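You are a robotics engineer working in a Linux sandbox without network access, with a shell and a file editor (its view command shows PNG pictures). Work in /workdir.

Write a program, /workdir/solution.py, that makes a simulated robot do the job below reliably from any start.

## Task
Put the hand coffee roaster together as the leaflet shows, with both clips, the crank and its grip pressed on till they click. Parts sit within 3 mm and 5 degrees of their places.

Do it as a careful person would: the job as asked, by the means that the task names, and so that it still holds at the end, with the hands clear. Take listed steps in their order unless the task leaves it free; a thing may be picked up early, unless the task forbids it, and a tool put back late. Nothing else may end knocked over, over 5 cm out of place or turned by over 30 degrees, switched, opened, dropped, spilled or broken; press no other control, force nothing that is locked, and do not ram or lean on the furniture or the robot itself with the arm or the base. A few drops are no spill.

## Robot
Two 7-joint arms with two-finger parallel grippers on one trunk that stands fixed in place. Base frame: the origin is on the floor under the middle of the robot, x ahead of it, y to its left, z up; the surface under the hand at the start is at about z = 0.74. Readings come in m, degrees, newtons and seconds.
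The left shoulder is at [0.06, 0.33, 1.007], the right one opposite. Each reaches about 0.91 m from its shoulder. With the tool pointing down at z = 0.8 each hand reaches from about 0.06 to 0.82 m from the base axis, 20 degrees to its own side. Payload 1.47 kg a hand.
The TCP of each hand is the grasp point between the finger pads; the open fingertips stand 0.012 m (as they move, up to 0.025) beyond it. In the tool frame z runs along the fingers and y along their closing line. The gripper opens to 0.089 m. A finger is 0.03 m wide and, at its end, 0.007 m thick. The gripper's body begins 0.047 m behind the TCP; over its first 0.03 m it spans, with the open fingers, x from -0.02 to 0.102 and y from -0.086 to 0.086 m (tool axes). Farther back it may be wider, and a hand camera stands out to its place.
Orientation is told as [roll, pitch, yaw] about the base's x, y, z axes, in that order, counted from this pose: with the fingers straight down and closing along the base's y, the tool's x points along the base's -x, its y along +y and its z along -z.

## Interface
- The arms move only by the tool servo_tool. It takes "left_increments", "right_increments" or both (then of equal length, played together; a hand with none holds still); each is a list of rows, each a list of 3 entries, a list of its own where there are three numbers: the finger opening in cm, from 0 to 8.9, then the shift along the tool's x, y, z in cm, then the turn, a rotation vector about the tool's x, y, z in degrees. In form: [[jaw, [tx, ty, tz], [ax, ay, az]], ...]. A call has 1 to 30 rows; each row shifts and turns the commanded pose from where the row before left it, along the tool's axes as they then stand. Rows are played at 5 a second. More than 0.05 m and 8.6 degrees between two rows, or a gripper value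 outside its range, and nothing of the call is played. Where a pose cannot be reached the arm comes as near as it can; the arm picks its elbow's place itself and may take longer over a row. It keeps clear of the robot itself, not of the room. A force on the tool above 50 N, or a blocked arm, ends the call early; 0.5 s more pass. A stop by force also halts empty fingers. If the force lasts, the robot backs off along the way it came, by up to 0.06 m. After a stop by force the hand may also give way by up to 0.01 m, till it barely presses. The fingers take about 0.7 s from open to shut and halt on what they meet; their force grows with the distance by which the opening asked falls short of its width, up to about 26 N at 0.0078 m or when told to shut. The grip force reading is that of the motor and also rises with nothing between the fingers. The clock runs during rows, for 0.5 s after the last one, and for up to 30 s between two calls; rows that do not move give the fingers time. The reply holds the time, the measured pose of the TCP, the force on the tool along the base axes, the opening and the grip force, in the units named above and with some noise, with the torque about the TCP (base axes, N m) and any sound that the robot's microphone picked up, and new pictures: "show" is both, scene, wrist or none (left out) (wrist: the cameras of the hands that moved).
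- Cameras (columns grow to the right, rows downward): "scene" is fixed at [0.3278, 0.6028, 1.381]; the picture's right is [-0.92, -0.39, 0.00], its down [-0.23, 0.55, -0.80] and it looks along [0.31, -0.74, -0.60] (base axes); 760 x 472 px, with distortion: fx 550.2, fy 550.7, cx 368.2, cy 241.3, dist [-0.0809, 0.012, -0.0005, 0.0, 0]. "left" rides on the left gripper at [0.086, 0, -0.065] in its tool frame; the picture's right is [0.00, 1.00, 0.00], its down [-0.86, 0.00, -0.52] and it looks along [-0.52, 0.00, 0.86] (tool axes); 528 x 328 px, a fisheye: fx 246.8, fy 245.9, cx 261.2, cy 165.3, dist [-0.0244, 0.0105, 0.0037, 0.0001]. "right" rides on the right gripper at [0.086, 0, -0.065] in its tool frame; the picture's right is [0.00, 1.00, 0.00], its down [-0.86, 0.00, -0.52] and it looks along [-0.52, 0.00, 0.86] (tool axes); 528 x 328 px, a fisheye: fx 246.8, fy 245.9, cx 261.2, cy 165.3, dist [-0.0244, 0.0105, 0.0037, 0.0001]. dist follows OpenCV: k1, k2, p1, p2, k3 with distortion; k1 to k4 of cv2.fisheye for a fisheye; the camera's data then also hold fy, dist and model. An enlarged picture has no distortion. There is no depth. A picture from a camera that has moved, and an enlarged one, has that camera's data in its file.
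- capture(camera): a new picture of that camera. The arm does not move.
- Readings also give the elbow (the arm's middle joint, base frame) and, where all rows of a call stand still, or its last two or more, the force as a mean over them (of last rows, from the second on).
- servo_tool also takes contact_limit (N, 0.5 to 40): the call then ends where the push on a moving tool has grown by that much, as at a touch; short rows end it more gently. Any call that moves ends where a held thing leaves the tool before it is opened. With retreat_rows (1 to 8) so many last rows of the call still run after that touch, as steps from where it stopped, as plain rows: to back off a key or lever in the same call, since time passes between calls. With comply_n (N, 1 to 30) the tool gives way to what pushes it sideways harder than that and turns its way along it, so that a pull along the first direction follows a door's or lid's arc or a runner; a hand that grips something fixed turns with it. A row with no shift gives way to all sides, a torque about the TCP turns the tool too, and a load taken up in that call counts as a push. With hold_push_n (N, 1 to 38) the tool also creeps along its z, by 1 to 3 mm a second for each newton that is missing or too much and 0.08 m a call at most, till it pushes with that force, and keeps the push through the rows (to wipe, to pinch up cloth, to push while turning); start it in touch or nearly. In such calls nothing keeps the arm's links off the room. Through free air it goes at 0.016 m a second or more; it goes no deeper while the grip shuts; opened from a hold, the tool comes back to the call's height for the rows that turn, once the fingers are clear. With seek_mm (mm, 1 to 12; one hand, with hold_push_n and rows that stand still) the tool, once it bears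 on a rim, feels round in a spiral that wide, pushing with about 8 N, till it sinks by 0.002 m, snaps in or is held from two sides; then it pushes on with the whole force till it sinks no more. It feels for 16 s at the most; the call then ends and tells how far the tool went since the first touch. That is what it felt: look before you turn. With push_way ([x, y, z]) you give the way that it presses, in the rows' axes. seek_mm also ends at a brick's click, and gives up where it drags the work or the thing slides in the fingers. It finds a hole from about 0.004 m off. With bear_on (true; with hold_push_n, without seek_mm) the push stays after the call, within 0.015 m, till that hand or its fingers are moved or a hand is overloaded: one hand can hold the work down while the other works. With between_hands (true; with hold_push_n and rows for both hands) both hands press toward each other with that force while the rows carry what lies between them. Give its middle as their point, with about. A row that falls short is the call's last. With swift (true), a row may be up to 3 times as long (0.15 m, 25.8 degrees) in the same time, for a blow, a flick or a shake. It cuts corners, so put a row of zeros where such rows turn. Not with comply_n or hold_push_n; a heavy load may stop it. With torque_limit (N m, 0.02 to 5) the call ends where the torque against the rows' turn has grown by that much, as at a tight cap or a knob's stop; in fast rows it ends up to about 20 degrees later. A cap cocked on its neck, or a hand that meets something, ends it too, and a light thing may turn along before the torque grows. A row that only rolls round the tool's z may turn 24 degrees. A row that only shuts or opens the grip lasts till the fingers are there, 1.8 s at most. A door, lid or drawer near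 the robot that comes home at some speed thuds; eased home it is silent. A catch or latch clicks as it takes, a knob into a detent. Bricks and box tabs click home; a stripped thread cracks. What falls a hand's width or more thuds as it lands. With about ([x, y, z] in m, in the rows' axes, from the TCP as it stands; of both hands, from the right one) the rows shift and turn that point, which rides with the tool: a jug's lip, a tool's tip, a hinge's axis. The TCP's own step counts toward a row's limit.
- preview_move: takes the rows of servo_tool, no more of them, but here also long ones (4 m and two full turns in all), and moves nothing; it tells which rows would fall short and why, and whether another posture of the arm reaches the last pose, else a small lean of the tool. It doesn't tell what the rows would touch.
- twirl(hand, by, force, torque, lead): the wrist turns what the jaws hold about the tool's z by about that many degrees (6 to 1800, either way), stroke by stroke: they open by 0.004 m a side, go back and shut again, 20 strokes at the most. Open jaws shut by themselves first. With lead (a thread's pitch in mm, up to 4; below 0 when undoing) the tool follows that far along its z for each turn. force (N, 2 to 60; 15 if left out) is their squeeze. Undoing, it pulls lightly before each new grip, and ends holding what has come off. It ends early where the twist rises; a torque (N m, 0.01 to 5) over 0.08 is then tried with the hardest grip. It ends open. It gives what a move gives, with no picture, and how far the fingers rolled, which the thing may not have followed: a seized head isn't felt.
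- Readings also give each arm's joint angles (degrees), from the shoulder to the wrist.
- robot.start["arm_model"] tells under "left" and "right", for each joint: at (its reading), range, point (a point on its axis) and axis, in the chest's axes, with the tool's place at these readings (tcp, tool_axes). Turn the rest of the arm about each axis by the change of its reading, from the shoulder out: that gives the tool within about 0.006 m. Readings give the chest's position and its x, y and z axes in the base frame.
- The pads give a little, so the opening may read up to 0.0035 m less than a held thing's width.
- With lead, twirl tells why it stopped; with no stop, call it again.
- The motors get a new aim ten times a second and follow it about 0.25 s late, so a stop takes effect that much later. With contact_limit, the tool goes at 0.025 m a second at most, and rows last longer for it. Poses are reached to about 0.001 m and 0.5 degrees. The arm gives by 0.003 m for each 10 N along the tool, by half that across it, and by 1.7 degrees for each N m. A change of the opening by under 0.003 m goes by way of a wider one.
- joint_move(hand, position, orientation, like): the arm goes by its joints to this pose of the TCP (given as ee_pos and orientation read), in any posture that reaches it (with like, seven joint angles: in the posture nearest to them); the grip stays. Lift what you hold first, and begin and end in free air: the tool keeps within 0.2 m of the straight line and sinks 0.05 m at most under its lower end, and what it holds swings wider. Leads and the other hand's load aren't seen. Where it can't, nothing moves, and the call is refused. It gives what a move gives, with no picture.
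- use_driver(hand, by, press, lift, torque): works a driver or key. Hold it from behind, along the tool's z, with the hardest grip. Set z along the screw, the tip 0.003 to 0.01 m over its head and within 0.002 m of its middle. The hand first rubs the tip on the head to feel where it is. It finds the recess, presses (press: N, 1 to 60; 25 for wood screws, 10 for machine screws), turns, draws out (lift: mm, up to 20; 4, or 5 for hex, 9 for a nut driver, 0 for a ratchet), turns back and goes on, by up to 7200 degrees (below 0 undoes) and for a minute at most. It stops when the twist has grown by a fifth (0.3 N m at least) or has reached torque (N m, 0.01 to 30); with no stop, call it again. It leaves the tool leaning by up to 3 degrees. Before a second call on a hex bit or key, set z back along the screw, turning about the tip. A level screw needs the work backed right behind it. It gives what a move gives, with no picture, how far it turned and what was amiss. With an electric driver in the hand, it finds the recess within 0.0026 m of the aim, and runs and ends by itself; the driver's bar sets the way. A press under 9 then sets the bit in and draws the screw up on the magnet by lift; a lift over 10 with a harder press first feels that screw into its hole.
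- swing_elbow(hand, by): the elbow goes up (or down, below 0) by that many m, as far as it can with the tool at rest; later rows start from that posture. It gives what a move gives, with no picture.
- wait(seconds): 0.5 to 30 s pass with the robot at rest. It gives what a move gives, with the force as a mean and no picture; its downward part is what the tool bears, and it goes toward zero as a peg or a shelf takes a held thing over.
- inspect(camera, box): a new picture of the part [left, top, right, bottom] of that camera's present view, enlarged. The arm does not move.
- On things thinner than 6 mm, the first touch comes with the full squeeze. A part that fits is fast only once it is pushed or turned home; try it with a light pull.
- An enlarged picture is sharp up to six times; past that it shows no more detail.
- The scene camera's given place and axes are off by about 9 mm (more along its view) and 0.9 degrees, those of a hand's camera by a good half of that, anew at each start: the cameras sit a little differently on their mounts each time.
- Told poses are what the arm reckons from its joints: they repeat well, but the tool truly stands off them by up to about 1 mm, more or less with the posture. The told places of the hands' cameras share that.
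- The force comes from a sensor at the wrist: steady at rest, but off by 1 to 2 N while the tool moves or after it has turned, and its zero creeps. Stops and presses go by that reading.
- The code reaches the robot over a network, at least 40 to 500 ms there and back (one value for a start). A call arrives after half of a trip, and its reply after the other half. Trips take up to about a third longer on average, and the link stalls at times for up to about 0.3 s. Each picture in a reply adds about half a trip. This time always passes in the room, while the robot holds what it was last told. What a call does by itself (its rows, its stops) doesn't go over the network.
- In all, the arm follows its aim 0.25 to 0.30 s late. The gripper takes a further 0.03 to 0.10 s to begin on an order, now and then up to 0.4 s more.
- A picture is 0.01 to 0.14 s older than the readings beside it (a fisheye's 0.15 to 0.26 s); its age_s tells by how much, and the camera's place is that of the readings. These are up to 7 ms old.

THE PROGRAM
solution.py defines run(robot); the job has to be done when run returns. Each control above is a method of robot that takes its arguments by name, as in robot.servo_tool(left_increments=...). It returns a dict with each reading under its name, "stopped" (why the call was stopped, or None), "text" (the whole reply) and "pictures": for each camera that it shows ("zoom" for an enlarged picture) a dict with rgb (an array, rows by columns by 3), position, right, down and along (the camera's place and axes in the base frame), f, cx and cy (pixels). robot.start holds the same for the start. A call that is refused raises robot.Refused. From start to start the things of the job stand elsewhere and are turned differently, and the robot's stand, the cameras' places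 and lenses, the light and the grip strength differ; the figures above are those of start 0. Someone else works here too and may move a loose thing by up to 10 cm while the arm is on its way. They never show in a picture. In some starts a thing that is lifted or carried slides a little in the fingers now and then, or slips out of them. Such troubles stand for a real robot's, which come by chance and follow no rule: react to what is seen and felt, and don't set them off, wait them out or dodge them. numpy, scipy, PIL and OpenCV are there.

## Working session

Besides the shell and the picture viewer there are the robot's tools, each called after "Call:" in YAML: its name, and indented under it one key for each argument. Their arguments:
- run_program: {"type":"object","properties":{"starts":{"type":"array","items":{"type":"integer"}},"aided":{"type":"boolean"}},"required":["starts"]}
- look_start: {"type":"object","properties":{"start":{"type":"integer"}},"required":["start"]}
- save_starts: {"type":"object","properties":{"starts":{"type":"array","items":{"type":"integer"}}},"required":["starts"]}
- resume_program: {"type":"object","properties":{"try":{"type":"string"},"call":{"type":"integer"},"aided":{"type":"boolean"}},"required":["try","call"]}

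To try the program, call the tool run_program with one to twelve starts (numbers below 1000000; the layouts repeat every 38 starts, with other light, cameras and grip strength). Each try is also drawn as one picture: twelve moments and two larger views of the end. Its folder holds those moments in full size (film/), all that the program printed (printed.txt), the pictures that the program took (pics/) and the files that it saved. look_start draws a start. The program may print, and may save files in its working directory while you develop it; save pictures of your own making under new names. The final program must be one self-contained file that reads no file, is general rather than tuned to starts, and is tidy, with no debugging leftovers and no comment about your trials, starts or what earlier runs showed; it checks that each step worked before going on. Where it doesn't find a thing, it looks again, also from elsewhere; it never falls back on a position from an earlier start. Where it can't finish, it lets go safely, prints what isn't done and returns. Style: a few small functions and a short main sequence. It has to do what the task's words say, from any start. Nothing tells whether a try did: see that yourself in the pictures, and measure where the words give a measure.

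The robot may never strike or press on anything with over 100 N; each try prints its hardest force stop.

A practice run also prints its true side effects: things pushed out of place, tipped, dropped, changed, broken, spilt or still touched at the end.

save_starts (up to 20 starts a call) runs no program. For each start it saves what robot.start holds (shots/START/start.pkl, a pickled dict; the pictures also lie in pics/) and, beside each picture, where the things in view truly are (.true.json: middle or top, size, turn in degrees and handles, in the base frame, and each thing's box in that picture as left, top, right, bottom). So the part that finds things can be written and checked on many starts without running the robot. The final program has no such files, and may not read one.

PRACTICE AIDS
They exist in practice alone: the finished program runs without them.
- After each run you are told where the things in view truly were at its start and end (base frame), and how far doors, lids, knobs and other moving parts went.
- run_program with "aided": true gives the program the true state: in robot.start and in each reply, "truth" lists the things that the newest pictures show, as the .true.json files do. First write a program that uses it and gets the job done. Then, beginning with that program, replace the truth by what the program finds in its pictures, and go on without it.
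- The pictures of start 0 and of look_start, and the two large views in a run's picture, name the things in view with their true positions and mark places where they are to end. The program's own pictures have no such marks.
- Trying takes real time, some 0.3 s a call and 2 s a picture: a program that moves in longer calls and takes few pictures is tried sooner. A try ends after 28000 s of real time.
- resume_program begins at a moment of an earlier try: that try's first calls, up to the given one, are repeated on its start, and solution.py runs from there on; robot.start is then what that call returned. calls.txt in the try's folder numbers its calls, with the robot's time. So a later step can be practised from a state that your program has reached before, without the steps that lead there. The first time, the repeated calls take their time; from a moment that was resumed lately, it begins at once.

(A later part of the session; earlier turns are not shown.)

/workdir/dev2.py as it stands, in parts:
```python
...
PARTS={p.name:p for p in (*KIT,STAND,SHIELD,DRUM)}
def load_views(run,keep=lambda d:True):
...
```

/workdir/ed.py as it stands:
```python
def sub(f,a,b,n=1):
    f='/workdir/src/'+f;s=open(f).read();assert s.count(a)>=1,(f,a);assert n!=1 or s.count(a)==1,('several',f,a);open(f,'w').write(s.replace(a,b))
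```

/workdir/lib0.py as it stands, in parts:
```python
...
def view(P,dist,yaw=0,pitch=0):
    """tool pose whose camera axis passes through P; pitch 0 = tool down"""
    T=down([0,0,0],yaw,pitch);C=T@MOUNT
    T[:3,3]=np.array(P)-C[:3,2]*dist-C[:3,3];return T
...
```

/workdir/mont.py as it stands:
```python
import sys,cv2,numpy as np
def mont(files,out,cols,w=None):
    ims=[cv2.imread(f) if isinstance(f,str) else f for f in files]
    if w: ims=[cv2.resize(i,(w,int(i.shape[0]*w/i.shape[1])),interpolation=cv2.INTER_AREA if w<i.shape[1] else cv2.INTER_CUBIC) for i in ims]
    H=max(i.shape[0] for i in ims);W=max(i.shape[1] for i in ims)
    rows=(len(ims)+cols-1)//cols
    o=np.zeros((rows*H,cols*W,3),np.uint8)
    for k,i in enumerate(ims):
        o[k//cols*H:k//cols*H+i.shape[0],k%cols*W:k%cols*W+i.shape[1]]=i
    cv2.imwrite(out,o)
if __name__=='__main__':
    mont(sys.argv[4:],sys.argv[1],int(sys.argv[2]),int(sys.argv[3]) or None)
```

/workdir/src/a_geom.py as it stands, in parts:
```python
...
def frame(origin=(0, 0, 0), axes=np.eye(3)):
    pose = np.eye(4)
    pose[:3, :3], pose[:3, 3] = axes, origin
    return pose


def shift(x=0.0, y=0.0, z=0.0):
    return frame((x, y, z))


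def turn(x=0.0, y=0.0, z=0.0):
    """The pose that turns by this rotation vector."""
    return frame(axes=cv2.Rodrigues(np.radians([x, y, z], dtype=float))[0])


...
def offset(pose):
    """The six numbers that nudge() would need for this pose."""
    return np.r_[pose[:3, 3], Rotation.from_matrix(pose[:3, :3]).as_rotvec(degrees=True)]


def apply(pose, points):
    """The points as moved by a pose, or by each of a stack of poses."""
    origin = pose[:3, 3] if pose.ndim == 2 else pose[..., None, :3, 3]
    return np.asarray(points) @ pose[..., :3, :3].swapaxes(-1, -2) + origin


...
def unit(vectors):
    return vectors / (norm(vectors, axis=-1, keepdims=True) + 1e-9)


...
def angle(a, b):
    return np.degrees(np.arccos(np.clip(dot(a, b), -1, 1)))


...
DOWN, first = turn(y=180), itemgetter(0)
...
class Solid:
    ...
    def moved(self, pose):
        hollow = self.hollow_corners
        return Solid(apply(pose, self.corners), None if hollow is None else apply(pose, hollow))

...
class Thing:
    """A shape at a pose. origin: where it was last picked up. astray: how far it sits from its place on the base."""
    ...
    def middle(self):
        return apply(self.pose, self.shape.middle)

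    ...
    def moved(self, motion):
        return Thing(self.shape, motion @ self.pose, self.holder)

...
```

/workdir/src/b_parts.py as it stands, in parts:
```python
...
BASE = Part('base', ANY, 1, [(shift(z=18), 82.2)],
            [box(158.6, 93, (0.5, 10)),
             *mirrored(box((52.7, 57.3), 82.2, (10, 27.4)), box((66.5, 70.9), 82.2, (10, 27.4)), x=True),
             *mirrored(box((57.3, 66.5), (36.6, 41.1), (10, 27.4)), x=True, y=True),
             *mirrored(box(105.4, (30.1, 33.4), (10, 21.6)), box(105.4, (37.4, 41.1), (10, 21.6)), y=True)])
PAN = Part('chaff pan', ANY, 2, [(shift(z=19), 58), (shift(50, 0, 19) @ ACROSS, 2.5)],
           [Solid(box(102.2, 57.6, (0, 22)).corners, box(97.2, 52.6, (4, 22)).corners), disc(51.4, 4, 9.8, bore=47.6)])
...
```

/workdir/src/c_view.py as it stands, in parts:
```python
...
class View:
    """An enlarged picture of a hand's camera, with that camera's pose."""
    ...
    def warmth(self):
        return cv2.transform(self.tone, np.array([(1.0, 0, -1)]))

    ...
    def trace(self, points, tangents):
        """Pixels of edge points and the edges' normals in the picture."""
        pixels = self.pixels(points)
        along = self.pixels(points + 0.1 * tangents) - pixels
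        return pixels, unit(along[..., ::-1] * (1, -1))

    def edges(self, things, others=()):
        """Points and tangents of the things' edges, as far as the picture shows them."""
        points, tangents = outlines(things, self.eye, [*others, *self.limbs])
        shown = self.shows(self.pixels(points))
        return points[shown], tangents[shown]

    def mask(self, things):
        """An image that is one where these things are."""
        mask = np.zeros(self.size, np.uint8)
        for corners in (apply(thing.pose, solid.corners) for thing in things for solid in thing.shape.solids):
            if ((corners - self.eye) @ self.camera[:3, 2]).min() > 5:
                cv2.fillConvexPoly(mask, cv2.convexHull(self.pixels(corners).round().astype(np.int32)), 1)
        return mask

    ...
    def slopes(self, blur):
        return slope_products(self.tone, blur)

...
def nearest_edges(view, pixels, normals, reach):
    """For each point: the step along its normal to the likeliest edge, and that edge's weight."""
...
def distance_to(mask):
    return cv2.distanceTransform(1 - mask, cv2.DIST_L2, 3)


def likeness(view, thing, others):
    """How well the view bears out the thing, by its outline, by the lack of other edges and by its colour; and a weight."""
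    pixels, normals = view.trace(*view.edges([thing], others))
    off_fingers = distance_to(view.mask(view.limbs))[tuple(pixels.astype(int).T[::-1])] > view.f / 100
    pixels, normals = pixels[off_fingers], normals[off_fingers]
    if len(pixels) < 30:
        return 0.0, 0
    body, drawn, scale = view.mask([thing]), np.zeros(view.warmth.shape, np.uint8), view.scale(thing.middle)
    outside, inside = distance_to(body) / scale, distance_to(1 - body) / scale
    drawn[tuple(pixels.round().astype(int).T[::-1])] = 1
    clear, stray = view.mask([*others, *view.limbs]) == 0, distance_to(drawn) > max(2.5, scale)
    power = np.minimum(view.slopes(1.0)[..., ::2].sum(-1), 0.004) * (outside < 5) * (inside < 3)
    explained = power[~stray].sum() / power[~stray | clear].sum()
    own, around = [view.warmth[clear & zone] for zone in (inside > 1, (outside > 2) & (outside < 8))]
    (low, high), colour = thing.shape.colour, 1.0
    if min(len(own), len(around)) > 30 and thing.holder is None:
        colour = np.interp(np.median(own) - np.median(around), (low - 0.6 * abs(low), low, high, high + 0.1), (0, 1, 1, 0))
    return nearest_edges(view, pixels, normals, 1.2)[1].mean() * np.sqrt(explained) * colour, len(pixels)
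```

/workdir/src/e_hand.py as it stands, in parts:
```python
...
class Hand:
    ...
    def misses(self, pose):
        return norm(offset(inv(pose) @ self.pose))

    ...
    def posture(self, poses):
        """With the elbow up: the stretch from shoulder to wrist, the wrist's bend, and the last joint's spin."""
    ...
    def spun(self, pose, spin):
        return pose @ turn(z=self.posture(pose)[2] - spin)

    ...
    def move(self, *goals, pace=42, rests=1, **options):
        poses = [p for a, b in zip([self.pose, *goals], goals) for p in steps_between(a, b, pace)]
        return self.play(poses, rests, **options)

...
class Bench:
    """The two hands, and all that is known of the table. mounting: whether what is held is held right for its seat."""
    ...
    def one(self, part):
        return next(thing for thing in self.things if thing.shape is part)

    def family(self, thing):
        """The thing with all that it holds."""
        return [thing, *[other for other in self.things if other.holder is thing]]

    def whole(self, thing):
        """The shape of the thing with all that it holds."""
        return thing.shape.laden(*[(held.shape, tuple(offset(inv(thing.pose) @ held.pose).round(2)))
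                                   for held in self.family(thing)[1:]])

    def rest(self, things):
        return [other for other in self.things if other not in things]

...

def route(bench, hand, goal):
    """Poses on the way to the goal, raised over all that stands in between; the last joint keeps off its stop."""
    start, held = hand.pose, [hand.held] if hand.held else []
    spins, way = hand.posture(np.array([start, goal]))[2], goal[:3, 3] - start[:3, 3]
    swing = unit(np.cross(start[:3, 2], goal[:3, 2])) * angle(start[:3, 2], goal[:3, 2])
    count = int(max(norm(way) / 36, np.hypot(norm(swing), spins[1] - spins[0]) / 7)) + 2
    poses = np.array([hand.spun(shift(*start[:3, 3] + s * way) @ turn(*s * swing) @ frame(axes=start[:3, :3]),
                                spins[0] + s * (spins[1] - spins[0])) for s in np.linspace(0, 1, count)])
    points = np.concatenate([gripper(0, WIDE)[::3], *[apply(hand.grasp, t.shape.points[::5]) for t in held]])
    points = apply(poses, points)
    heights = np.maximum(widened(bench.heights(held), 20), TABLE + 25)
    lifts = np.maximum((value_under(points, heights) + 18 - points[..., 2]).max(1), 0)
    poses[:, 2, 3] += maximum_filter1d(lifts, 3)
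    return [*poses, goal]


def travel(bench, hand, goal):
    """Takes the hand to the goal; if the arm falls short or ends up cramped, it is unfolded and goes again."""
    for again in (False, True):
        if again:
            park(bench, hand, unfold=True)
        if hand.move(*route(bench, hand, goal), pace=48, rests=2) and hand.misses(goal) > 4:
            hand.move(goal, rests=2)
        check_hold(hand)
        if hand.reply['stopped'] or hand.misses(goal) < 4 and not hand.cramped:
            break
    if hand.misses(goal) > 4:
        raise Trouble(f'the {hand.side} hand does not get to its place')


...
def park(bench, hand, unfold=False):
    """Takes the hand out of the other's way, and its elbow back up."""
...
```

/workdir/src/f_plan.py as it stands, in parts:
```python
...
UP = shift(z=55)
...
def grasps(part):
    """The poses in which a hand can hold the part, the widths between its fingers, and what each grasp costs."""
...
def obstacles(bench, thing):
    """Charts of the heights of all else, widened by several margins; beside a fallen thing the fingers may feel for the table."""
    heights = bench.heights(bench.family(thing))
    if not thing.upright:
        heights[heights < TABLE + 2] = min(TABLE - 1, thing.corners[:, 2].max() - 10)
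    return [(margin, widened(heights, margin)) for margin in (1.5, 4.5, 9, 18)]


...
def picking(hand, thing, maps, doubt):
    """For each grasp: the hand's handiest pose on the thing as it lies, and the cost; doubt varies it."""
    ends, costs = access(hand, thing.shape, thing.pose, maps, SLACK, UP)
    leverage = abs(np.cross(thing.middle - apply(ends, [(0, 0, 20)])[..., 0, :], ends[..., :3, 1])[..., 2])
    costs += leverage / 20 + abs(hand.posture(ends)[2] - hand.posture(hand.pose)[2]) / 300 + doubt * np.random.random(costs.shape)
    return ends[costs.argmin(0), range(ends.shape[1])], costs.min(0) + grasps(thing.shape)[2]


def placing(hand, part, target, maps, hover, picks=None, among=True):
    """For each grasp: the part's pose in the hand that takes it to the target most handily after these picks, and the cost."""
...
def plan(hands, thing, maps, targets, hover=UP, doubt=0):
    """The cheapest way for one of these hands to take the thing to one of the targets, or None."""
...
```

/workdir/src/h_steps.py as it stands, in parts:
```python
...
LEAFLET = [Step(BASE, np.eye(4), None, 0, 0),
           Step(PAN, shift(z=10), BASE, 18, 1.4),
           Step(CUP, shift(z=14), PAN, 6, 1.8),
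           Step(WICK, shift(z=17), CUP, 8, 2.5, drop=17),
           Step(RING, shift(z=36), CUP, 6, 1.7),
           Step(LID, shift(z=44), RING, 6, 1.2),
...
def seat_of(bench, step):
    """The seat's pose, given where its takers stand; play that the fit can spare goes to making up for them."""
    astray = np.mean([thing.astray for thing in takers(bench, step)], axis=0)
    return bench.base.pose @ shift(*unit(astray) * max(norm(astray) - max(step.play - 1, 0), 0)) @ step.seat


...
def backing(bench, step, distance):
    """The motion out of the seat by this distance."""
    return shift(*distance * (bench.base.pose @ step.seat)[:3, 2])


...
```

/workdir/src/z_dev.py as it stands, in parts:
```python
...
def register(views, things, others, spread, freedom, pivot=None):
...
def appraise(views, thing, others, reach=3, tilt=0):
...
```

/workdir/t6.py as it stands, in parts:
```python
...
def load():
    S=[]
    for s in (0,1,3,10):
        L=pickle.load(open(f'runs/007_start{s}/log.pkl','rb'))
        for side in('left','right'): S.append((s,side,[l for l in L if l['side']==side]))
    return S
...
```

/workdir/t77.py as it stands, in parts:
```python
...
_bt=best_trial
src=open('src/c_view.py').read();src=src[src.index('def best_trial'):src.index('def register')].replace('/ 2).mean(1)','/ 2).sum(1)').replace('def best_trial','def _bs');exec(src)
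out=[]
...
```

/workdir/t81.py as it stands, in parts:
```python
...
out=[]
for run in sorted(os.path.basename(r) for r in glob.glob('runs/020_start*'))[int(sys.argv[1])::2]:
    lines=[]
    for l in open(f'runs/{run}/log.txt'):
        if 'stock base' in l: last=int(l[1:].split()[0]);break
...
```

```bash
cd /workdir && cat > t82.py <<'EOF'
exec(open('dev2.py').read())
C=pickle.load(open('cand0.pkl','rb'))+pickle.load(open('cand1.pkl','rb'))
def feats(view,thing,others):
    pixels, normals = view.trace(*view.edges([thing], others))
    if len(pixels)<30: return None
    body, scale = view.mask([thing]), view.scale(thing.middle)
    outside, inside = distance_to(body) / scale, distance_to(1 - body) / scale
    merit=nearest_edges(view, pixels, normals, 1.2)[1]
    rim=inside[tuple(pixels.round().astype(int).T[::-1])]<0.7
    clear=view.mask([*others,*view.limbs])==0
    tone=cv2.blur(view.tone,(3,3))
    own,around=tone[clear&(inside>0.7)],tone[clear&(outside>4)&(outside<15)]
    mo,ma=np.median(own,0),np.median(around,0)
    edge=tone[clear&(inside>0.5)&(inside<3)]
    tab=(norm(edge-ma,axis=1)<0.35*norm(mo-ma)).mean()
    near=tone[clear&(outside>2)&(outside<8)]
    spill=(norm(near-mo,axis=1)<0.25*norm(mo-ma)).mean()
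    drawn=np.zeros(view.warmth.shape,np.uint8);drawn[tuple(pixels.round().astype(int).T[::-1])] = 1
    stray=distance_to(drawn) > max(2.5, scale)
    power = np.minimum(view.slopes(1.0)[..., ::2].sum(-1), 0.004) * (outside < 5) * (inside < 3)
    ex = power[~stray].sum() / power[~stray | clear].sum()
    power = np.minimum(view.slopes(1.0)[..., ::2].sum(-1), 0.004) * (outside < 5)
    ex2 = power[~stray].sum() / power[~stray | clear].sum()
    return merit.mean(),merit[rim].mean(),ex,ex2,tab,spill,norm(mo-ma)
for c in sorted(C,key=lambda c:(c['name'],c['score'])):
    vs=[View(dict(p,rgb=cv2.imdecode(p['rgb'],1)),g,k) for p,g,k in c['views']]
    others=[Thing(PARTS[n],p) for n,p in c['others']];thing=Thing(PARTS[c['name']],c['pose'])
    F=[]
    for v in vs:
        m,s=register([v], [thing], others, (2, 2, 0, 0, 0, 0), (1.5, 1.5, 0, 0, 0, 0 if thing.shape.round else 150/thing.shape.radius / 4))
        f=feats(v,thing.moved(m),others)
        if f: F.append(f)
    print(c['run'][-2:],c['n'],c['name'],'%.2f'%c['score'],thing.middle[:2].round(),np.mean(F,0),flush=True)
EOF
export OMP_NUM_THREADS=1 OPENBLAS_NUM_THREADS=1; echo "merit rim ex ex2 tab spill diff"; timeout 300 python3 t82.py
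```

```text
merit rim ex ex2 tab spill diff
24 92 clip 0.27 [661. 386.] [0.38 0.23 0.53 0.46 0.08 0.05 0.16]
30 114 clip 0.28 [711. 330.] [0.39 0.27 0.51 0.48 0.06 0.04 0.16]
23 132 clip 0.31 [662. 329.] [0.42 0.25 0.57 0.46 0.14 0.06 0.37]
25 98 clip 0.32 [ 433. -325.] [0.4  0.33 0.66 0.6  0.21 0.   0.46]
23 132 clip 0.32 [662. 321.] [0.42 0.23 0.65 0.45 0.22 0.07 0.45]
21 110 clip 0.32 [661. 377.] [0.43 0.2  0.6  0.5  0.12 0.07 0.21]
29 107 clip 0.33 [710. 426.] [0.45 0.34 0.56 0.44 0.14 0.08 0.44]
23 102 clip 0.33 [662. 320.] [0.41 0.23 0.69 0.47 0.21 0.07 0.45]
23 96 clip 0.35 [662. 320.] [0.44 0.27 0.69 0.46 0.2  0.08 0.45]
23 88 clip 0.37 [673.  -6.] [0.46 0.48 0.71 0.66 0.11 0.   0.42]
25 128 clip 0.39 [ 432. -323.] [0.47 0.59 0.76 0.69 0.01 0.01 0.49]
25 92 clip 0.40 [ 432. -323.] [0.48 0.59 0.76 0.7  0.01 0.01 0.49]
20 126 clip 0.43 [547. -50.] [0.52 0.52 0.74 0.71 0.03 0.04 0.6 ]
20 120 clip 0.43 [547. -50.] [0.52 0.53 0.74 0.71 0.04 0.04 0.6 ]
27 79 clip 0.43 [ 518. -291.] [0.55 0.54 0.69 0.68 0.11 0.01 0.58]
21 97 clip 0.43 [724. -92.] [0.56 0.5  0.66 0.63 0.02 0.01 0.45]
21 103 clip 0.43 [724. -92.] [0.56 0.5  0.66 0.64 0.02 0.01 0.45]
25 86 clip 0.45 [ 403. -218.] [0.56 0.62 0.72 0.69 0.02 0.01 0.7 ]
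20 114 clip 0.45 [ 415. -122.] [0.55 0.5  0.74 0.73 0.05 0.05 0.74]
22 103 clip 0.45 [456. -27.] [0.56 0.56 0.72 0.68 0.01 0.01 0.49]
28 86 clip 0.45 [401. 123.] [0.61 0.58 0.62 0.64 0.02 0.02 0.68]
31 118 clip 0.46 [ 676. -261.] [0.56 0.67 0.75 0.73 0.01 0.03 0.55]
22 115 clip 0.46 [456. -27.] [0.56 0.56 0.72 0.69 0.01 0.01 0.49]
31 124 clip 0.46 [ 676. -261.] [0.56 0.69 0.76 0.73 0.01 0.03 0.53]
28 100 clip 0.46 [400. 123.] [0.63 0.59 0.61 0.63 0.02 0.02 0.68]
29 115 clip 0.48 [ 507. -135.] [0.61 0.62 0.68 0.67 0.01 0.   0.46]
28 93 clip 0.48 [ 331. -128.] [0.59 0.61 0.73 0.74 0.05 0.03 0.69]
30 107 clip 0.48 [ 651. -165.] [0.6  0.68 0.72 0.71 0.02 0.02 0.5 ]
21 91 clip 0.48 [ 567. -261.] [0.59 0.62 0.77 0.72 0.01 0.02 0.5 ]
31 112 clip 0.51 [ 598. -248.] [0.63 0.73 0.72 0.73 0.03 0.04 0.57]
26 117 clip 0.52 [407. -78.] [0.65 0.66 0.71 0.72 0.02 0.02 0.76]
26 123 clip 0.52 [ 584. -142.] [0.62 0.66 0.76 0.75 0.02 0.02 0.75]
27 91 clip 0.54 [ 517. -294.] [0.64 0.69 0.81 0.81 0.01 0.01 0.58]
27 85 clip 0.56 [ 502. -190.] [0.65 0.66 0.8  0.79 0.02 0.03 0.57]
22 109 clip 0.56 [ 701. -240.] [0.66 0.64 0.78 0.73 0.02 0.   0.48]
24 84 clip 0.57 [ 631. -162.] [0.68 0.68 0.77 0.73 0.03 0.01 0.59]
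29 100 clip 0.58 [ 446. -195.] [0.71 0.72 0.74 0.76 0.02 0.   0.47]
29 74 crank 0.23 [712. 424.] [0.33 0.41 0.54 0.49 0.12 0.02 0.39]
20 87 crank 0.45 [ 521. -204.] [0.63 0.57 0.57 0.58 0.15 0.07 0.82]
25 62 crank 0.48 [ 632. -345.] [0.61 0.58 0.7  0.68 0.06 0.02 0.8 ]
31 84 crank 0.50 [ 456. -217.] [0.67 0.65 0.62 0.62 0.11 0.03 0.7 ]
21 67 crank 0.51 [ 662. -122.] [0.66 0.65 0.67 0.66 0.08 0.01 0.65]
24 60 crank 0.52 [ 732. -127.] [0.64 0.63 0.72 0.66 0.04 0.08 0.48]
22 77 crank 0.52 [ 642. -207.] [0.69 0.62 0.64 0.63 0.06 0.01 0.56]
26 84 crank 0.54 [ 598. -234.] [0.71 0.7  0.63 0.63 0.04 0.04 0.86]
23 61 crank 0.54 [ 450. -356.] [0.67 0.66 0.74 0.71 0.03 0.01 0.6 ]
29 67 crank 0.54 [ 617. -223.] [0.68 0.62 0.7  0.68 0.04 0.01 0.53]
28 59 crank 0.55 [ 491. -156.] [0.68 0.67 0.72 0.66 0.08 0.03 0.85]
30 83 crank 0.57 [ 691. -106.] [0.72 0.71 0.69 0.65 0.12 0.02 0.61]
20 54 flame ring 0.38 [523. 372.] [0.49 0.54 0.65 0.43 0.02 0.01 0.26]
24 46 flame ring 0.38 [841. 222.] [0.54 0.53 0.55 0.47 0.   0.   0.19]
30 61 flame ring 0.39 [492. 205.] [0.5  0.51 0.63 0.47 0.11 0.14 0.58]
22 46 flame ring 0.39 [591. 241.] [0.51 0.52 0.64 0.47 0.02 0.01 0.26]
29 60 flame ring 0.43 [530. 320.] [0.56 0.63 0.64 0.5  0.12 0.02 0.62]
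25 47 flame ring 0.43 [ 418. -111.] [0.54 0.62 0.71 0.54 0.01 0.02 0.74]
27 54 flame ring 0.44 [518. 135.] [0.56 0.63 0.68 0.49 0.02 0.01 0.48]
21 54 flame ring 0.44 [568. 107.] [0.58 0.64 0.63 0.5  0.02 0.02 0.49]
26 62 flame ring 0.45 [360.  10.] [0.58 0.68 0.66 0.54 0.05 0.03 0.83]
28 53 flame ring 0.45 [660.  -1.] [0.58 0.64 0.66 0.49 0.03 0.   0.41]
31 63 flame ring 0.46 [ 663. -126.] [0.6  0.68 0.66 0.52 0.03 0.   0.45]
23 54 flame ring 0.49 [505. 175.] [0.63 0.68 0.68 0.54 0.11 0.02 0.62]
30 75 grip 0.24 [529. 309.] [0.34 0.37 0.56 0.54 0.02 0.   0.36]
26 69 grip 0.45 [ 393. -180.] [0.55 0.69 0.74 0.72 0.07 0.   0.51]
25 56 grip 0.45 [ 743. -103.] [0.52 0.67 0.82 0.77 0.   0.   0.33]
21 61 grip 0.47 [ 556. -183.] [0.56 0.66 0.79 0.75 0.03 0.   0.68]
20 81 grip 0.47 [493. -54.] [0.57 0.72 0.76 0.73 0.   0.   0.61]
30 68 grip 0.50 [ 625. -320.] [0.6  0.7  0.75 0.74 0.03 0.   0.51]
```

```bash
cd /workdir && cat src/a_geom.py | sed -n 1,110p; cat > t83.py <<'EOF'
exec(open('dev2.py').read())
class R: start={}
st=pickle.load(open('runs/020_start28/state0126.pkl','rb'))
b=Bench(R)
b.things=[Thing(PARTS[n],p) for n,p,_ in st['things']]
for t,(_,_,h) in zip(b.things,st['things']): t.holder=None if h is None else b.things[h]
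b.ground,b.table,b.base=st['ground'].astype(np.float32),st['table'],b.one(BASE)
for h,p,o in zip(b.hands,((.31,.42,1),(.505,0,.9)),((0,0,90),(0,0,100))): h.reply={f'{h.side}_ee_pos':p,f'{h.side}_orientation':o}
pan=b.one(PAN);step=LEAFLET[1];maps=obstacles(b,pan);target=seat_of(b,step);hover=backing(b,step,43)
for h in b.hands:
    picks,pc=picking(h,pan,maps,0);held,c=placing(h,PAN,target,maps,hover,picks,np.isfinite(pc))
    k=(pc+c).argmin();print(h.side,pc[k],c[k],grasps(PAN)[2][k],offset(held[k]),np.array(h.posture(picks[k])),np.array(h.posture(target@inv(held[k]))))
ch=plan(b.hands,pan,maps,[target],hover);h=ch.hand
P=UP@ch.pick;h.reply={f'{h.side}_ee_pos':P[:3,3]/1000,f'{h.side}_orientation':Rotation.from_matrix((P@DOWN)[:3,:3]).as_euler('xyz',degrees=True)}
h.held,h.grasp=pan,ch.grasp
r=np.array(route(b,h,hover@target@inv(ch.grasp)))
print(h.side,len(r));print(np.c_[r[:,:3,3],r[:,:3,2],np.array(h.posture(r)).T][::3])
EOF
export OMP_NUM_THREADS=1 OPENBLAS_NUM_THREADS=1; python3 t83.py
```

```text
"""Assembles the hand coffee roaster of the leaflet, guided by the two hand cameras.

Lengths are in millimetres and angles in degrees; poses are 4 x 4 matrices in the base frame.
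"""
from contextlib import suppress
from dataclasses import dataclass, replace
from functools import lru_cache
from itertools import product
from operator import itemgetter

import cv2
import numpy as np
from numpy.linalg import inv, norm
from scipy.ndimage import maximum_filter, maximum_filter1d
from scipy.optimize import least_squares
from scipy.spatial import ConvexHull, KDTree
from scipy.spatial.distance import cdist
from scipy.spatial.transform import Rotation

TABLE = 740.0


class Trouble(Exception):
    """A step that did not work out."""


class Lost(Trouble):
    """A thing that is nowhere on the table."""


# ---------------------------------------------------------------- poses

def frame(origin=(0, 0, 0), axes=np.eye(3)):
    pose = np.eye(4)
    pose[:3, :3], pose[:3, 3] = axes, origin
    return pose


def shift(x=0.0, y=0.0, z=0.0):
    return frame((x, y, z))


def turn(x=0.0, y=0.0, z=0.0):
    """The pose that turns by this rotation vector."""
    return frame(axes=cv2.Rodrigues(np.radians([x, y, z], dtype=float))[0])


def nudge(six):
    return shift(*six[:3]) @ turn(*six[3:])


def nudges(sixes):
    poses = np.tile(np.eye(4), (len(sixes), 1, 1))
    poses[:, :3, :3], poses[:, :3, 3] = Rotation.from_rotvec(sixes[:, 3:], degrees=True).as_matrix(), sixes[:, :3]
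    return poses


def batches(items, size):
    return [items[k:k + size] for k in range(0, len(items), size)]


def offset(pose):
    """The six numbers that nudge() would need for this pose."""
    return np.r_[pose[:3, 3], Rotation.from_matrix(pose[:3, :3]).as_rotvec(degrees=True)]


def apply(pose, points):
    """The points as moved by a pose, or by each of a stack of poses."""
    origin = pose[:3, 3] if pose.ndim == 2 else pose[..., None, :3, 3]
    return np.asarray(points) @ pose[..., :3, :3].swapaxes(-1, -2) + origin


def heading(pose):
    return np.degrees(np.arctan2(pose[1, 0], pose[0, 0]))


def unit(vectors):
    return vectors / (norm(vectors, axis=-1, keepdims=True) + 1e-9)


def dot(a, b):
    return (a * b).sum(-1)


def angle(a, b):
    return np.degrees(np.arccos(np.clip(dot(a, b), -1, 1)))


def steps_between(a, b, pace):
    """Poses that lead straight from a to b, at most this far and 8 degrees apart."""
    six = offset(inv(a) @ b)
    count = int(max(norm(six[:3]) / pace, norm(six[3:]) / 8.3)) + 1
    return [a @ nudge(six * k / count) for k in range(1, count + 1)]


DOWN, first = turn(y=180), itemgetter(0)


# ---------------------------------------------------------------- solid models

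def hull_planes(hull):
    return hull.equations[np.unique(hull.equations.round(4), axis=0, return_index=True)[1]]


def hull_edges(hull):
    """Rows of: start, end, and the normals of the two faces that meet there."""
    normals = hull.equations[:, :3]
    return np.array([[*hull.points[np.delete(hull.simplices[a], k)], normals[a], normals[b]]
                     for a, around in enumerate(hull.neighbors) for k, b in enumerate(around)
                     if a < b and normals[a] @ normals[b] < 0.9999])
left 13.683985706261177 1.487300876427046 12.182544502156016 [ -24.45    0.     32.1  -155.88    0.    -90.  ] [580.94  32.33 125.34] [ 438.3    58.26 -145.87]
right 13.436435952154724 1.5130445460532513 12.182544502156016 [-24.45  -0.    32.1    0.   120.     0.  ] [ 564.     22.47 -139.71] [445.22  53.14 144.88]
right 43
[[ 745.45  -20.12  831.71    0.86    0.08   -0.5   555.07   20.16 -132.25]
 [ 729.05  -17.74  837.11    0.83    0.16   -0.53  547.21   14.59 -111.56]
 [ 712.65  -15.37  848.53    0.8     0.23   -0.56  534.95   10.08  -96.1 ]
 [ 696.26  -12.99  850.06    0.76    0.31   -0.58  517.84  -11.39  -78.76]
 [ 679.86  -10.62  850.62    0.71    0.39   -0.59  524.05   -8.02  -43.58]
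 [ 663.46   -8.24  847.47    0.65    0.46   -0.6   498.47  -10.41  -24.15]
 [ 647.06   -5.87  848.1     0.59    0.52   -0.61  493.97   11.19  -13.73]
 [ 630.66   -3.49  850.58    0.53    0.59   -0.61  480.87   15.89    2.97]
 [ 614.26   -1.12  851.93    0.46    0.65   -0.61  467.7    21.29   22.57]
 [ 597.86    1.26  851.88    0.39    0.7    -0.6   456.69   26.91   42.78]
 [ 581.47    3.63  849.96    0.31    0.75   -0.59  448.25   32.62   63.31]
 [ 565.07    6.01  845.39    0.24    0.79   -0.57  442.4    38.35   84.17]
 [ 548.67    8.38  838.58    0.16    0.82   -0.55  438.97   43.99  105.22]
 [ 532.27   10.76  832.39    0.08    0.85   -0.52  437.47   49.48  126.02]
 [ 521.34   12.34  830.23    0.02    0.87   -0.5   437.23   53.04  139.56]]
```

```bash
cd /workdir && cat > e1.py <<'EOF'
from ed import sub
sub('e_hand.py', '''def route(bench, hand, goal):
    """Poses on the way to the goal, raised over all that stands in between; the last joint keeps off its stop."""
    start, held = hand.pose, [hand.held] if hand.held else []
    spins, way = hand.posture(np.array([start, goal]))[2], goal[:3, 3] - start[:3, 3]
    swing = unit(np.cross(start[:3, 2], goal[:3, 2])) * angle(start[:3, 2], goal[:3, 2])
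    count = int(max(norm(way) / 36, np.hypot(norm(swing), spins[1] - spins[0]) / 7)) + 2
    poses = np.array([hand.spun(shift(*start[:3, 3] + s * way) @ turn(*s * swing) @ frame(axes=start[:3, :3]),
                                spins[0] + s * (spins[1] - spins[0])) for s in np.linspace(0, 1, count)])
''', '''def sweep(hand, goal, droop):
    """Poses on the straight way to the goal, with the fingers drooping midway; the last joint keeps off its stop."""
    start, poses = hand.pose, []
    spins, way = hand.posture(np.array([start, goal]))[2], goal[:3, 3] - start[:3, 3]
    swing = swing_between(start[:3, 2], goal[:3, 2])
    for s in np.linspace(0, 1, int(max(norm(way) / 36, np.hypot(norm(swing), spins[1] - spins[0]) / 7)) + 2):
        axis = unit(apply(turn(*s * swing), start[:3, 2]) - (0, 0, droop * np.sin(np.pi * s)))
        pose = shift(*start[:3, 3] + s * way) @ turn(*swing_between(start[:3, 2], axis)) @ frame(axes=start[:3, :3])
        poses.append(hand.spun(pose, spins[0] + s * (spins[1] - spins[0])))
    return np.array(poses)


def route(bench, hand, goal):
    """Poses on the way to the goal that keep the wrist bent, raised over all that stands in between."""
    held, sweeps = [hand.held] if hand.held else [], [sweep(hand, goal, droop) for droop in (0, 0.5, 2)]
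    poses = max(sweeps, key=lambda poses: min(round(hand.posture(poses)[1].min()), 20))
''')
sub('a_geom.py', '''def steps_between(a, b, pace):''', '''def swing_between(a, b):
    """The rotation vector that takes direction a to direction b."""
    return unit(np.cross(a, b)) * angle(a, b)


def steps_between(a, b, pace):''')
sub('e_hand.py', '''    """Takes the hand to the goal; if the arm falls short or ends up cramped, it is unfolded and goes again."""
    for again in (False, True):
        if again:
            park(bench, hand, unfold=True)
''', '''    """Takes the hand to the goal; if the arm falls short or ends up cramped, it is unfolded and goes again."""
    start = hand.pose
    for again in (False, True):
        if again:
            if hand.cramped and hand.misses(goal) > 4:
                hand.move(*route(bench, hand, start), pace=48)
            park(bench, hand, unfold=True)
''')
sub('c_view.py', '''    return nearest_edges(view, pixels, normals, 1.2)[1].mean() * np.sqrt(explained) * colour, len(pixels)
''', '''    merits, rim = nearest_edges(view, pixels, normals, 1.2)[1], inside[tuple(pixels.round().astype(int).T[::-1])] < 0.7
    outline = min(merits.mean(), 1.1 * merits[rim].mean()) if rim.sum() > 30 else merits.mean()
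    return outline * np.sqrt(explained) * colour, len(pixels)
''')
EOF
python3 e1.py && export OMP_NUM_THREADS=1 OPENBLAS_NUM_THREADS=1 && python3 t83.py | tail -16
cat > t84.py <<'EOF'
import sys,re
exec(open('dev2.py').read())
new=likeness
src=open('old/src_020/c_view.py').read();exec(src[src.index('def likeness'):]);old=likeness
res={}
for run in sorted(os.path.basename(r) for r in glob.glob('runs/020_start*'))[int(sys.argv[1])::2]:
    L={}
    for l in open(f'runs/{run}/log.txt'):
        m=re.match(r'\[(\d+) .*APP \d+ confirm (.*) 1 views ([\d.]+) at \[(.*?)\]',l)
        if m: L[int(m[1])]=(m[2],float(m[3]),np.array(m[4].split(),float))
    for v in load_views(run,lambda d:d['n'] in L):
        name,s,at=L[v.n]
        class R: start={}
        b=Bench(R);b.things=v.things
        root=min([t for t in v.things if t.shape.name==name],key=lambda t:norm(t.middle-at))
        th=Thing(b.whole(root),root.pose);others=b.rest(b.family(root))
        likeness=old;s0,pose=appraise([v],th,others,8)
        th=Thing(th.shape,pose);a,c=old(v,th,others)[0],new(v,th,others)[0]
        res.setdefault(name,[]).append((s0,s0*c/max(a,1e-6),run[-2:],v.n))
for k,r in res.items():
    print(k,len(r),'ratio min %.2f'%min(b/max(a,1e-6) for a,b,*_ in r),[(round(a,2),round(b,2),c,d) for a,b,c,d in sorted(r,key=lambda e:e[1])[:4]])
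EOF
(timeout 330 python3 t84.py 0 > c0.txt 2>&1 &  timeout 330 python3 t84.py 1 > c1.txt 2>&1; wait); sort c0.txt c1.txt | sed 's/np.float[0-9]*//g' | cut -c1-200
```

```text
right 43
[[ 745.45  -20.12  834.43    0.86    0.08   -0.5   554.69   20.05 -131.82]
 [ 729.05  -17.74  859.36    0.64    0.12   -0.76  542.58   11.89 -114.86]
 [ 712.65  -15.37  862.92    0.48    0.14   -0.87  538.86   21.04  -90.54]
 [ 696.26  -12.99  863.12    0.37    0.15   -0.91  544.2    28.9   -72.15]
 [ 679.86  -10.62  862.75    0.3     0.17   -0.94  543.95   33.38  -52.79]
 [ 663.46   -8.24  861.78    0.26    0.18   -0.95  539.32   35.59  -33.2 ]
 [ 647.06   -5.87  860.53    0.22    0.19   -0.96  531.61   36.35  -13.54]
 [ 630.66   -3.49  859.1     0.19    0.22   -0.96  521.6    36.1     6.11]
 [ 614.26   -1.12  857.46    0.17    0.24   -0.95  509.73   35.12   25.71]
 [ 597.86    1.26  855.54    0.16    0.28   -0.95  496.25   33.57   45.24]
 [ 581.47    3.63  855.14    0.14    0.33   -0.93  481.66   31.92   64.49]
 [ 565.07    6.01  854.41    0.12    0.41   -0.9   466.48   30.53   83.55]
 [ 548.67    8.38  851.21    0.1     0.53   -0.84  452.56   31.15  103.06]
 [ 532.27   10.76  843.21    0.06    0.72   -0.7   441.43   39.14  124.24]
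 [ 521.34   12.34  830.23    0.02    0.87   -0.5   437.23   53.04  139.56]]
base 3 ratio min 1.00 [((0.51), (0.51), '31', 141), ((0.53), (0.53), '21', 176), ((0.58), (0.58), '23', 150)]
base 4 ratio min 0.91 [((0.48), (0.44), '24', 110), ((0.5), (0.47), '20', 168), ((0.53), (0.53), '26', 156), ((0.55), (0.55), '30', 162)]
bearing block 12 ratio min 1.00 [((0.46), (0.46), '28', 565), ((0.48), (0.48), '22', 355), ((0.5), (0.5), '26', 429), ((0.53), (0.53), '22', 378)]
bearing block 15 ratio min 0.92 [((0.36), (0.34), '21', 503), ((0.44), (0.4), '31', 1306), ((0.51), (0.51), '29', 498), ((0.51), (0.51), '29', 522)]
burner cup 6 ratio min 1.00 [((0.48), (0.48), '28', 309), ((0.48), (0.48), '30', 220), ((0.54), (0.54), '20', 214), ((0.56), (0.56), '24', 152)]
burner cup 7 ratio min 0.00 [((0.0), (0.0), '27', 147), ((0.44), (0.44), '29', 178), ((0.46), (0.46), '31', 220), ((0.49), (0.49), '23', 194)]
chaff pan 10 ratio min 1.00 [((0.24), (0.24), '28', 129), ((0.35), (0.35), '28', 233), ((0.36), (0.36), '28', 181), ((0.4), (0.4), '20', 192)]
chaff pan 7 ratio min 1.00 [((0.33), (0.33), '27', 118), ((0.41), (0.41), '29', 155), ((0.47), (0.47), '23', 171), ((0.48), (0.48), '21', 197)]
clip 13 ratio min 0.00 [((0.0), (0.0), '30', 528), ((0.45), (0.45), '30', 548), ((0.45), (0.45), '28', 666), ((0.56), (0.49), '28', 645)]
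clip 20 ratio min 0.19 [((0.23), (0.04), '23', 591), ((0.24), (0.07), '23', 535), ((0.25), (0.07), '23', 831), ((0.24), (0.07), '23', 656)]
cradle 6 ratio min 1.00 [((0.27), (0.27), '29', 552), ((0.37), (0.37), '23', 512), ((0.39), (0.39), '21', 580), ((0.41), (0.41), '25', 419)]
cradle 6 ratio min 1.00 [((0.32), (0.32), '28', 620), ((0.36), (0.36), '20', 453), ((0.41), (0.41), '30', 506), ((0.45), (0.45), '22', 408)]
crank 5 ratio min 1.00 [((0.46), (0.46), '21', 658), ((0.47), (0.47), '29', 618), ((0.49), (0.49), '31', 1488), ((0.49), (0.49), '27', 544)]
crank 7 ratio min 0.98 [((0.43), (0.43), '24', 471), ((0.43), (0.43), '24', 458), ((0.45), (0.45), '26', 523), ((0.45), (0.45), '20', 524)]
drum 1 ratio min 1.00 [((0.38), (0.38), '31', 1416)]
flame ring 6 ratio min 0.98 [((0.25), (0.24), '24', 198), ((0.26), (0.26), '20', 260), ((0.31), (0.31), '22', 215), ((0.31), (0.31), '28', 356)]
flame ring 6 ratio min 1.00 [((0.3), (0.3), '29', 251), ((0.36), (0.36), '25', 223), ((0.38), (0.38), '27', 217), ((0.38), (0.38), '21', 264)]
grip 6 ratio min 0.00 [((0.0), (0.0), '31', 1529), ((0.28), (0.28), '31', 1735), ((0.36), (0.36), '29', 676), ((0.4), (0.4), '25', 555)]
grip 6 ratio min 1.00 [((0.36), (0.36), '30', 632), ((0.4), (0.4), '26', 582), ((0.42), (0.42), '20', 590), ((0.44), (0.44), '28', 750)]
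rack 24 ratio min 0.71 [((0.42), (0.29), '29', 476), ((0.35), (0.3), '29', 342), ((0.42), (0.35), '25', 340), ((0.41), (0.39), '29', 453)]
rack 24 ratio min 0.82 [((0.43), (0.35), '28', 432), ((0.45), (0.4), '30', 311), ((0.48), (0.43), '30', 334), ((0.43), (0.43), '26', 352)]
snuffer lid 15 ratio min 1.00 [((0.35), (0.35), '31', 495), ((0.36), (0.36), '31', 609), ((0.36), (0.36), '31', 777), ((0.39), (0.39), '31', 561)]
snuffer lid 6 ratio min 1.00 [((0.57), (0.57), '24', 222), ((0.57), (0.57), '26', 265), ((0.58), (0.58), '28', 379), ((0.59), (0.59), '30', 289)]
stand 4 ratio min 1.00 [((0.4), (0.4), '31', 1193), ((0.59), (0.59), '29', 380), ((0.65), (0.65), '31', 1029), ((0.7), (0.7), '29', 429)]
wick 6 ratio min 1.00 [((0.59), (0.59), '30', 244), ((0.6), (0.6), '24', 175), ((0.61), (0.61), '28', 333), ((0.62), (0.62), '22', 193)]
wick 7 ratio min 1.00 [((0.43), (0.43), '29', 202), ((0.5), (0.5), '29', 228), ((0.53), (0.53), '31', 243), ((0.53), (0.53), '21', 242)]
wind shield 1 ratio min 1.00 [((0.58), (0.58), '30', 415)]
```

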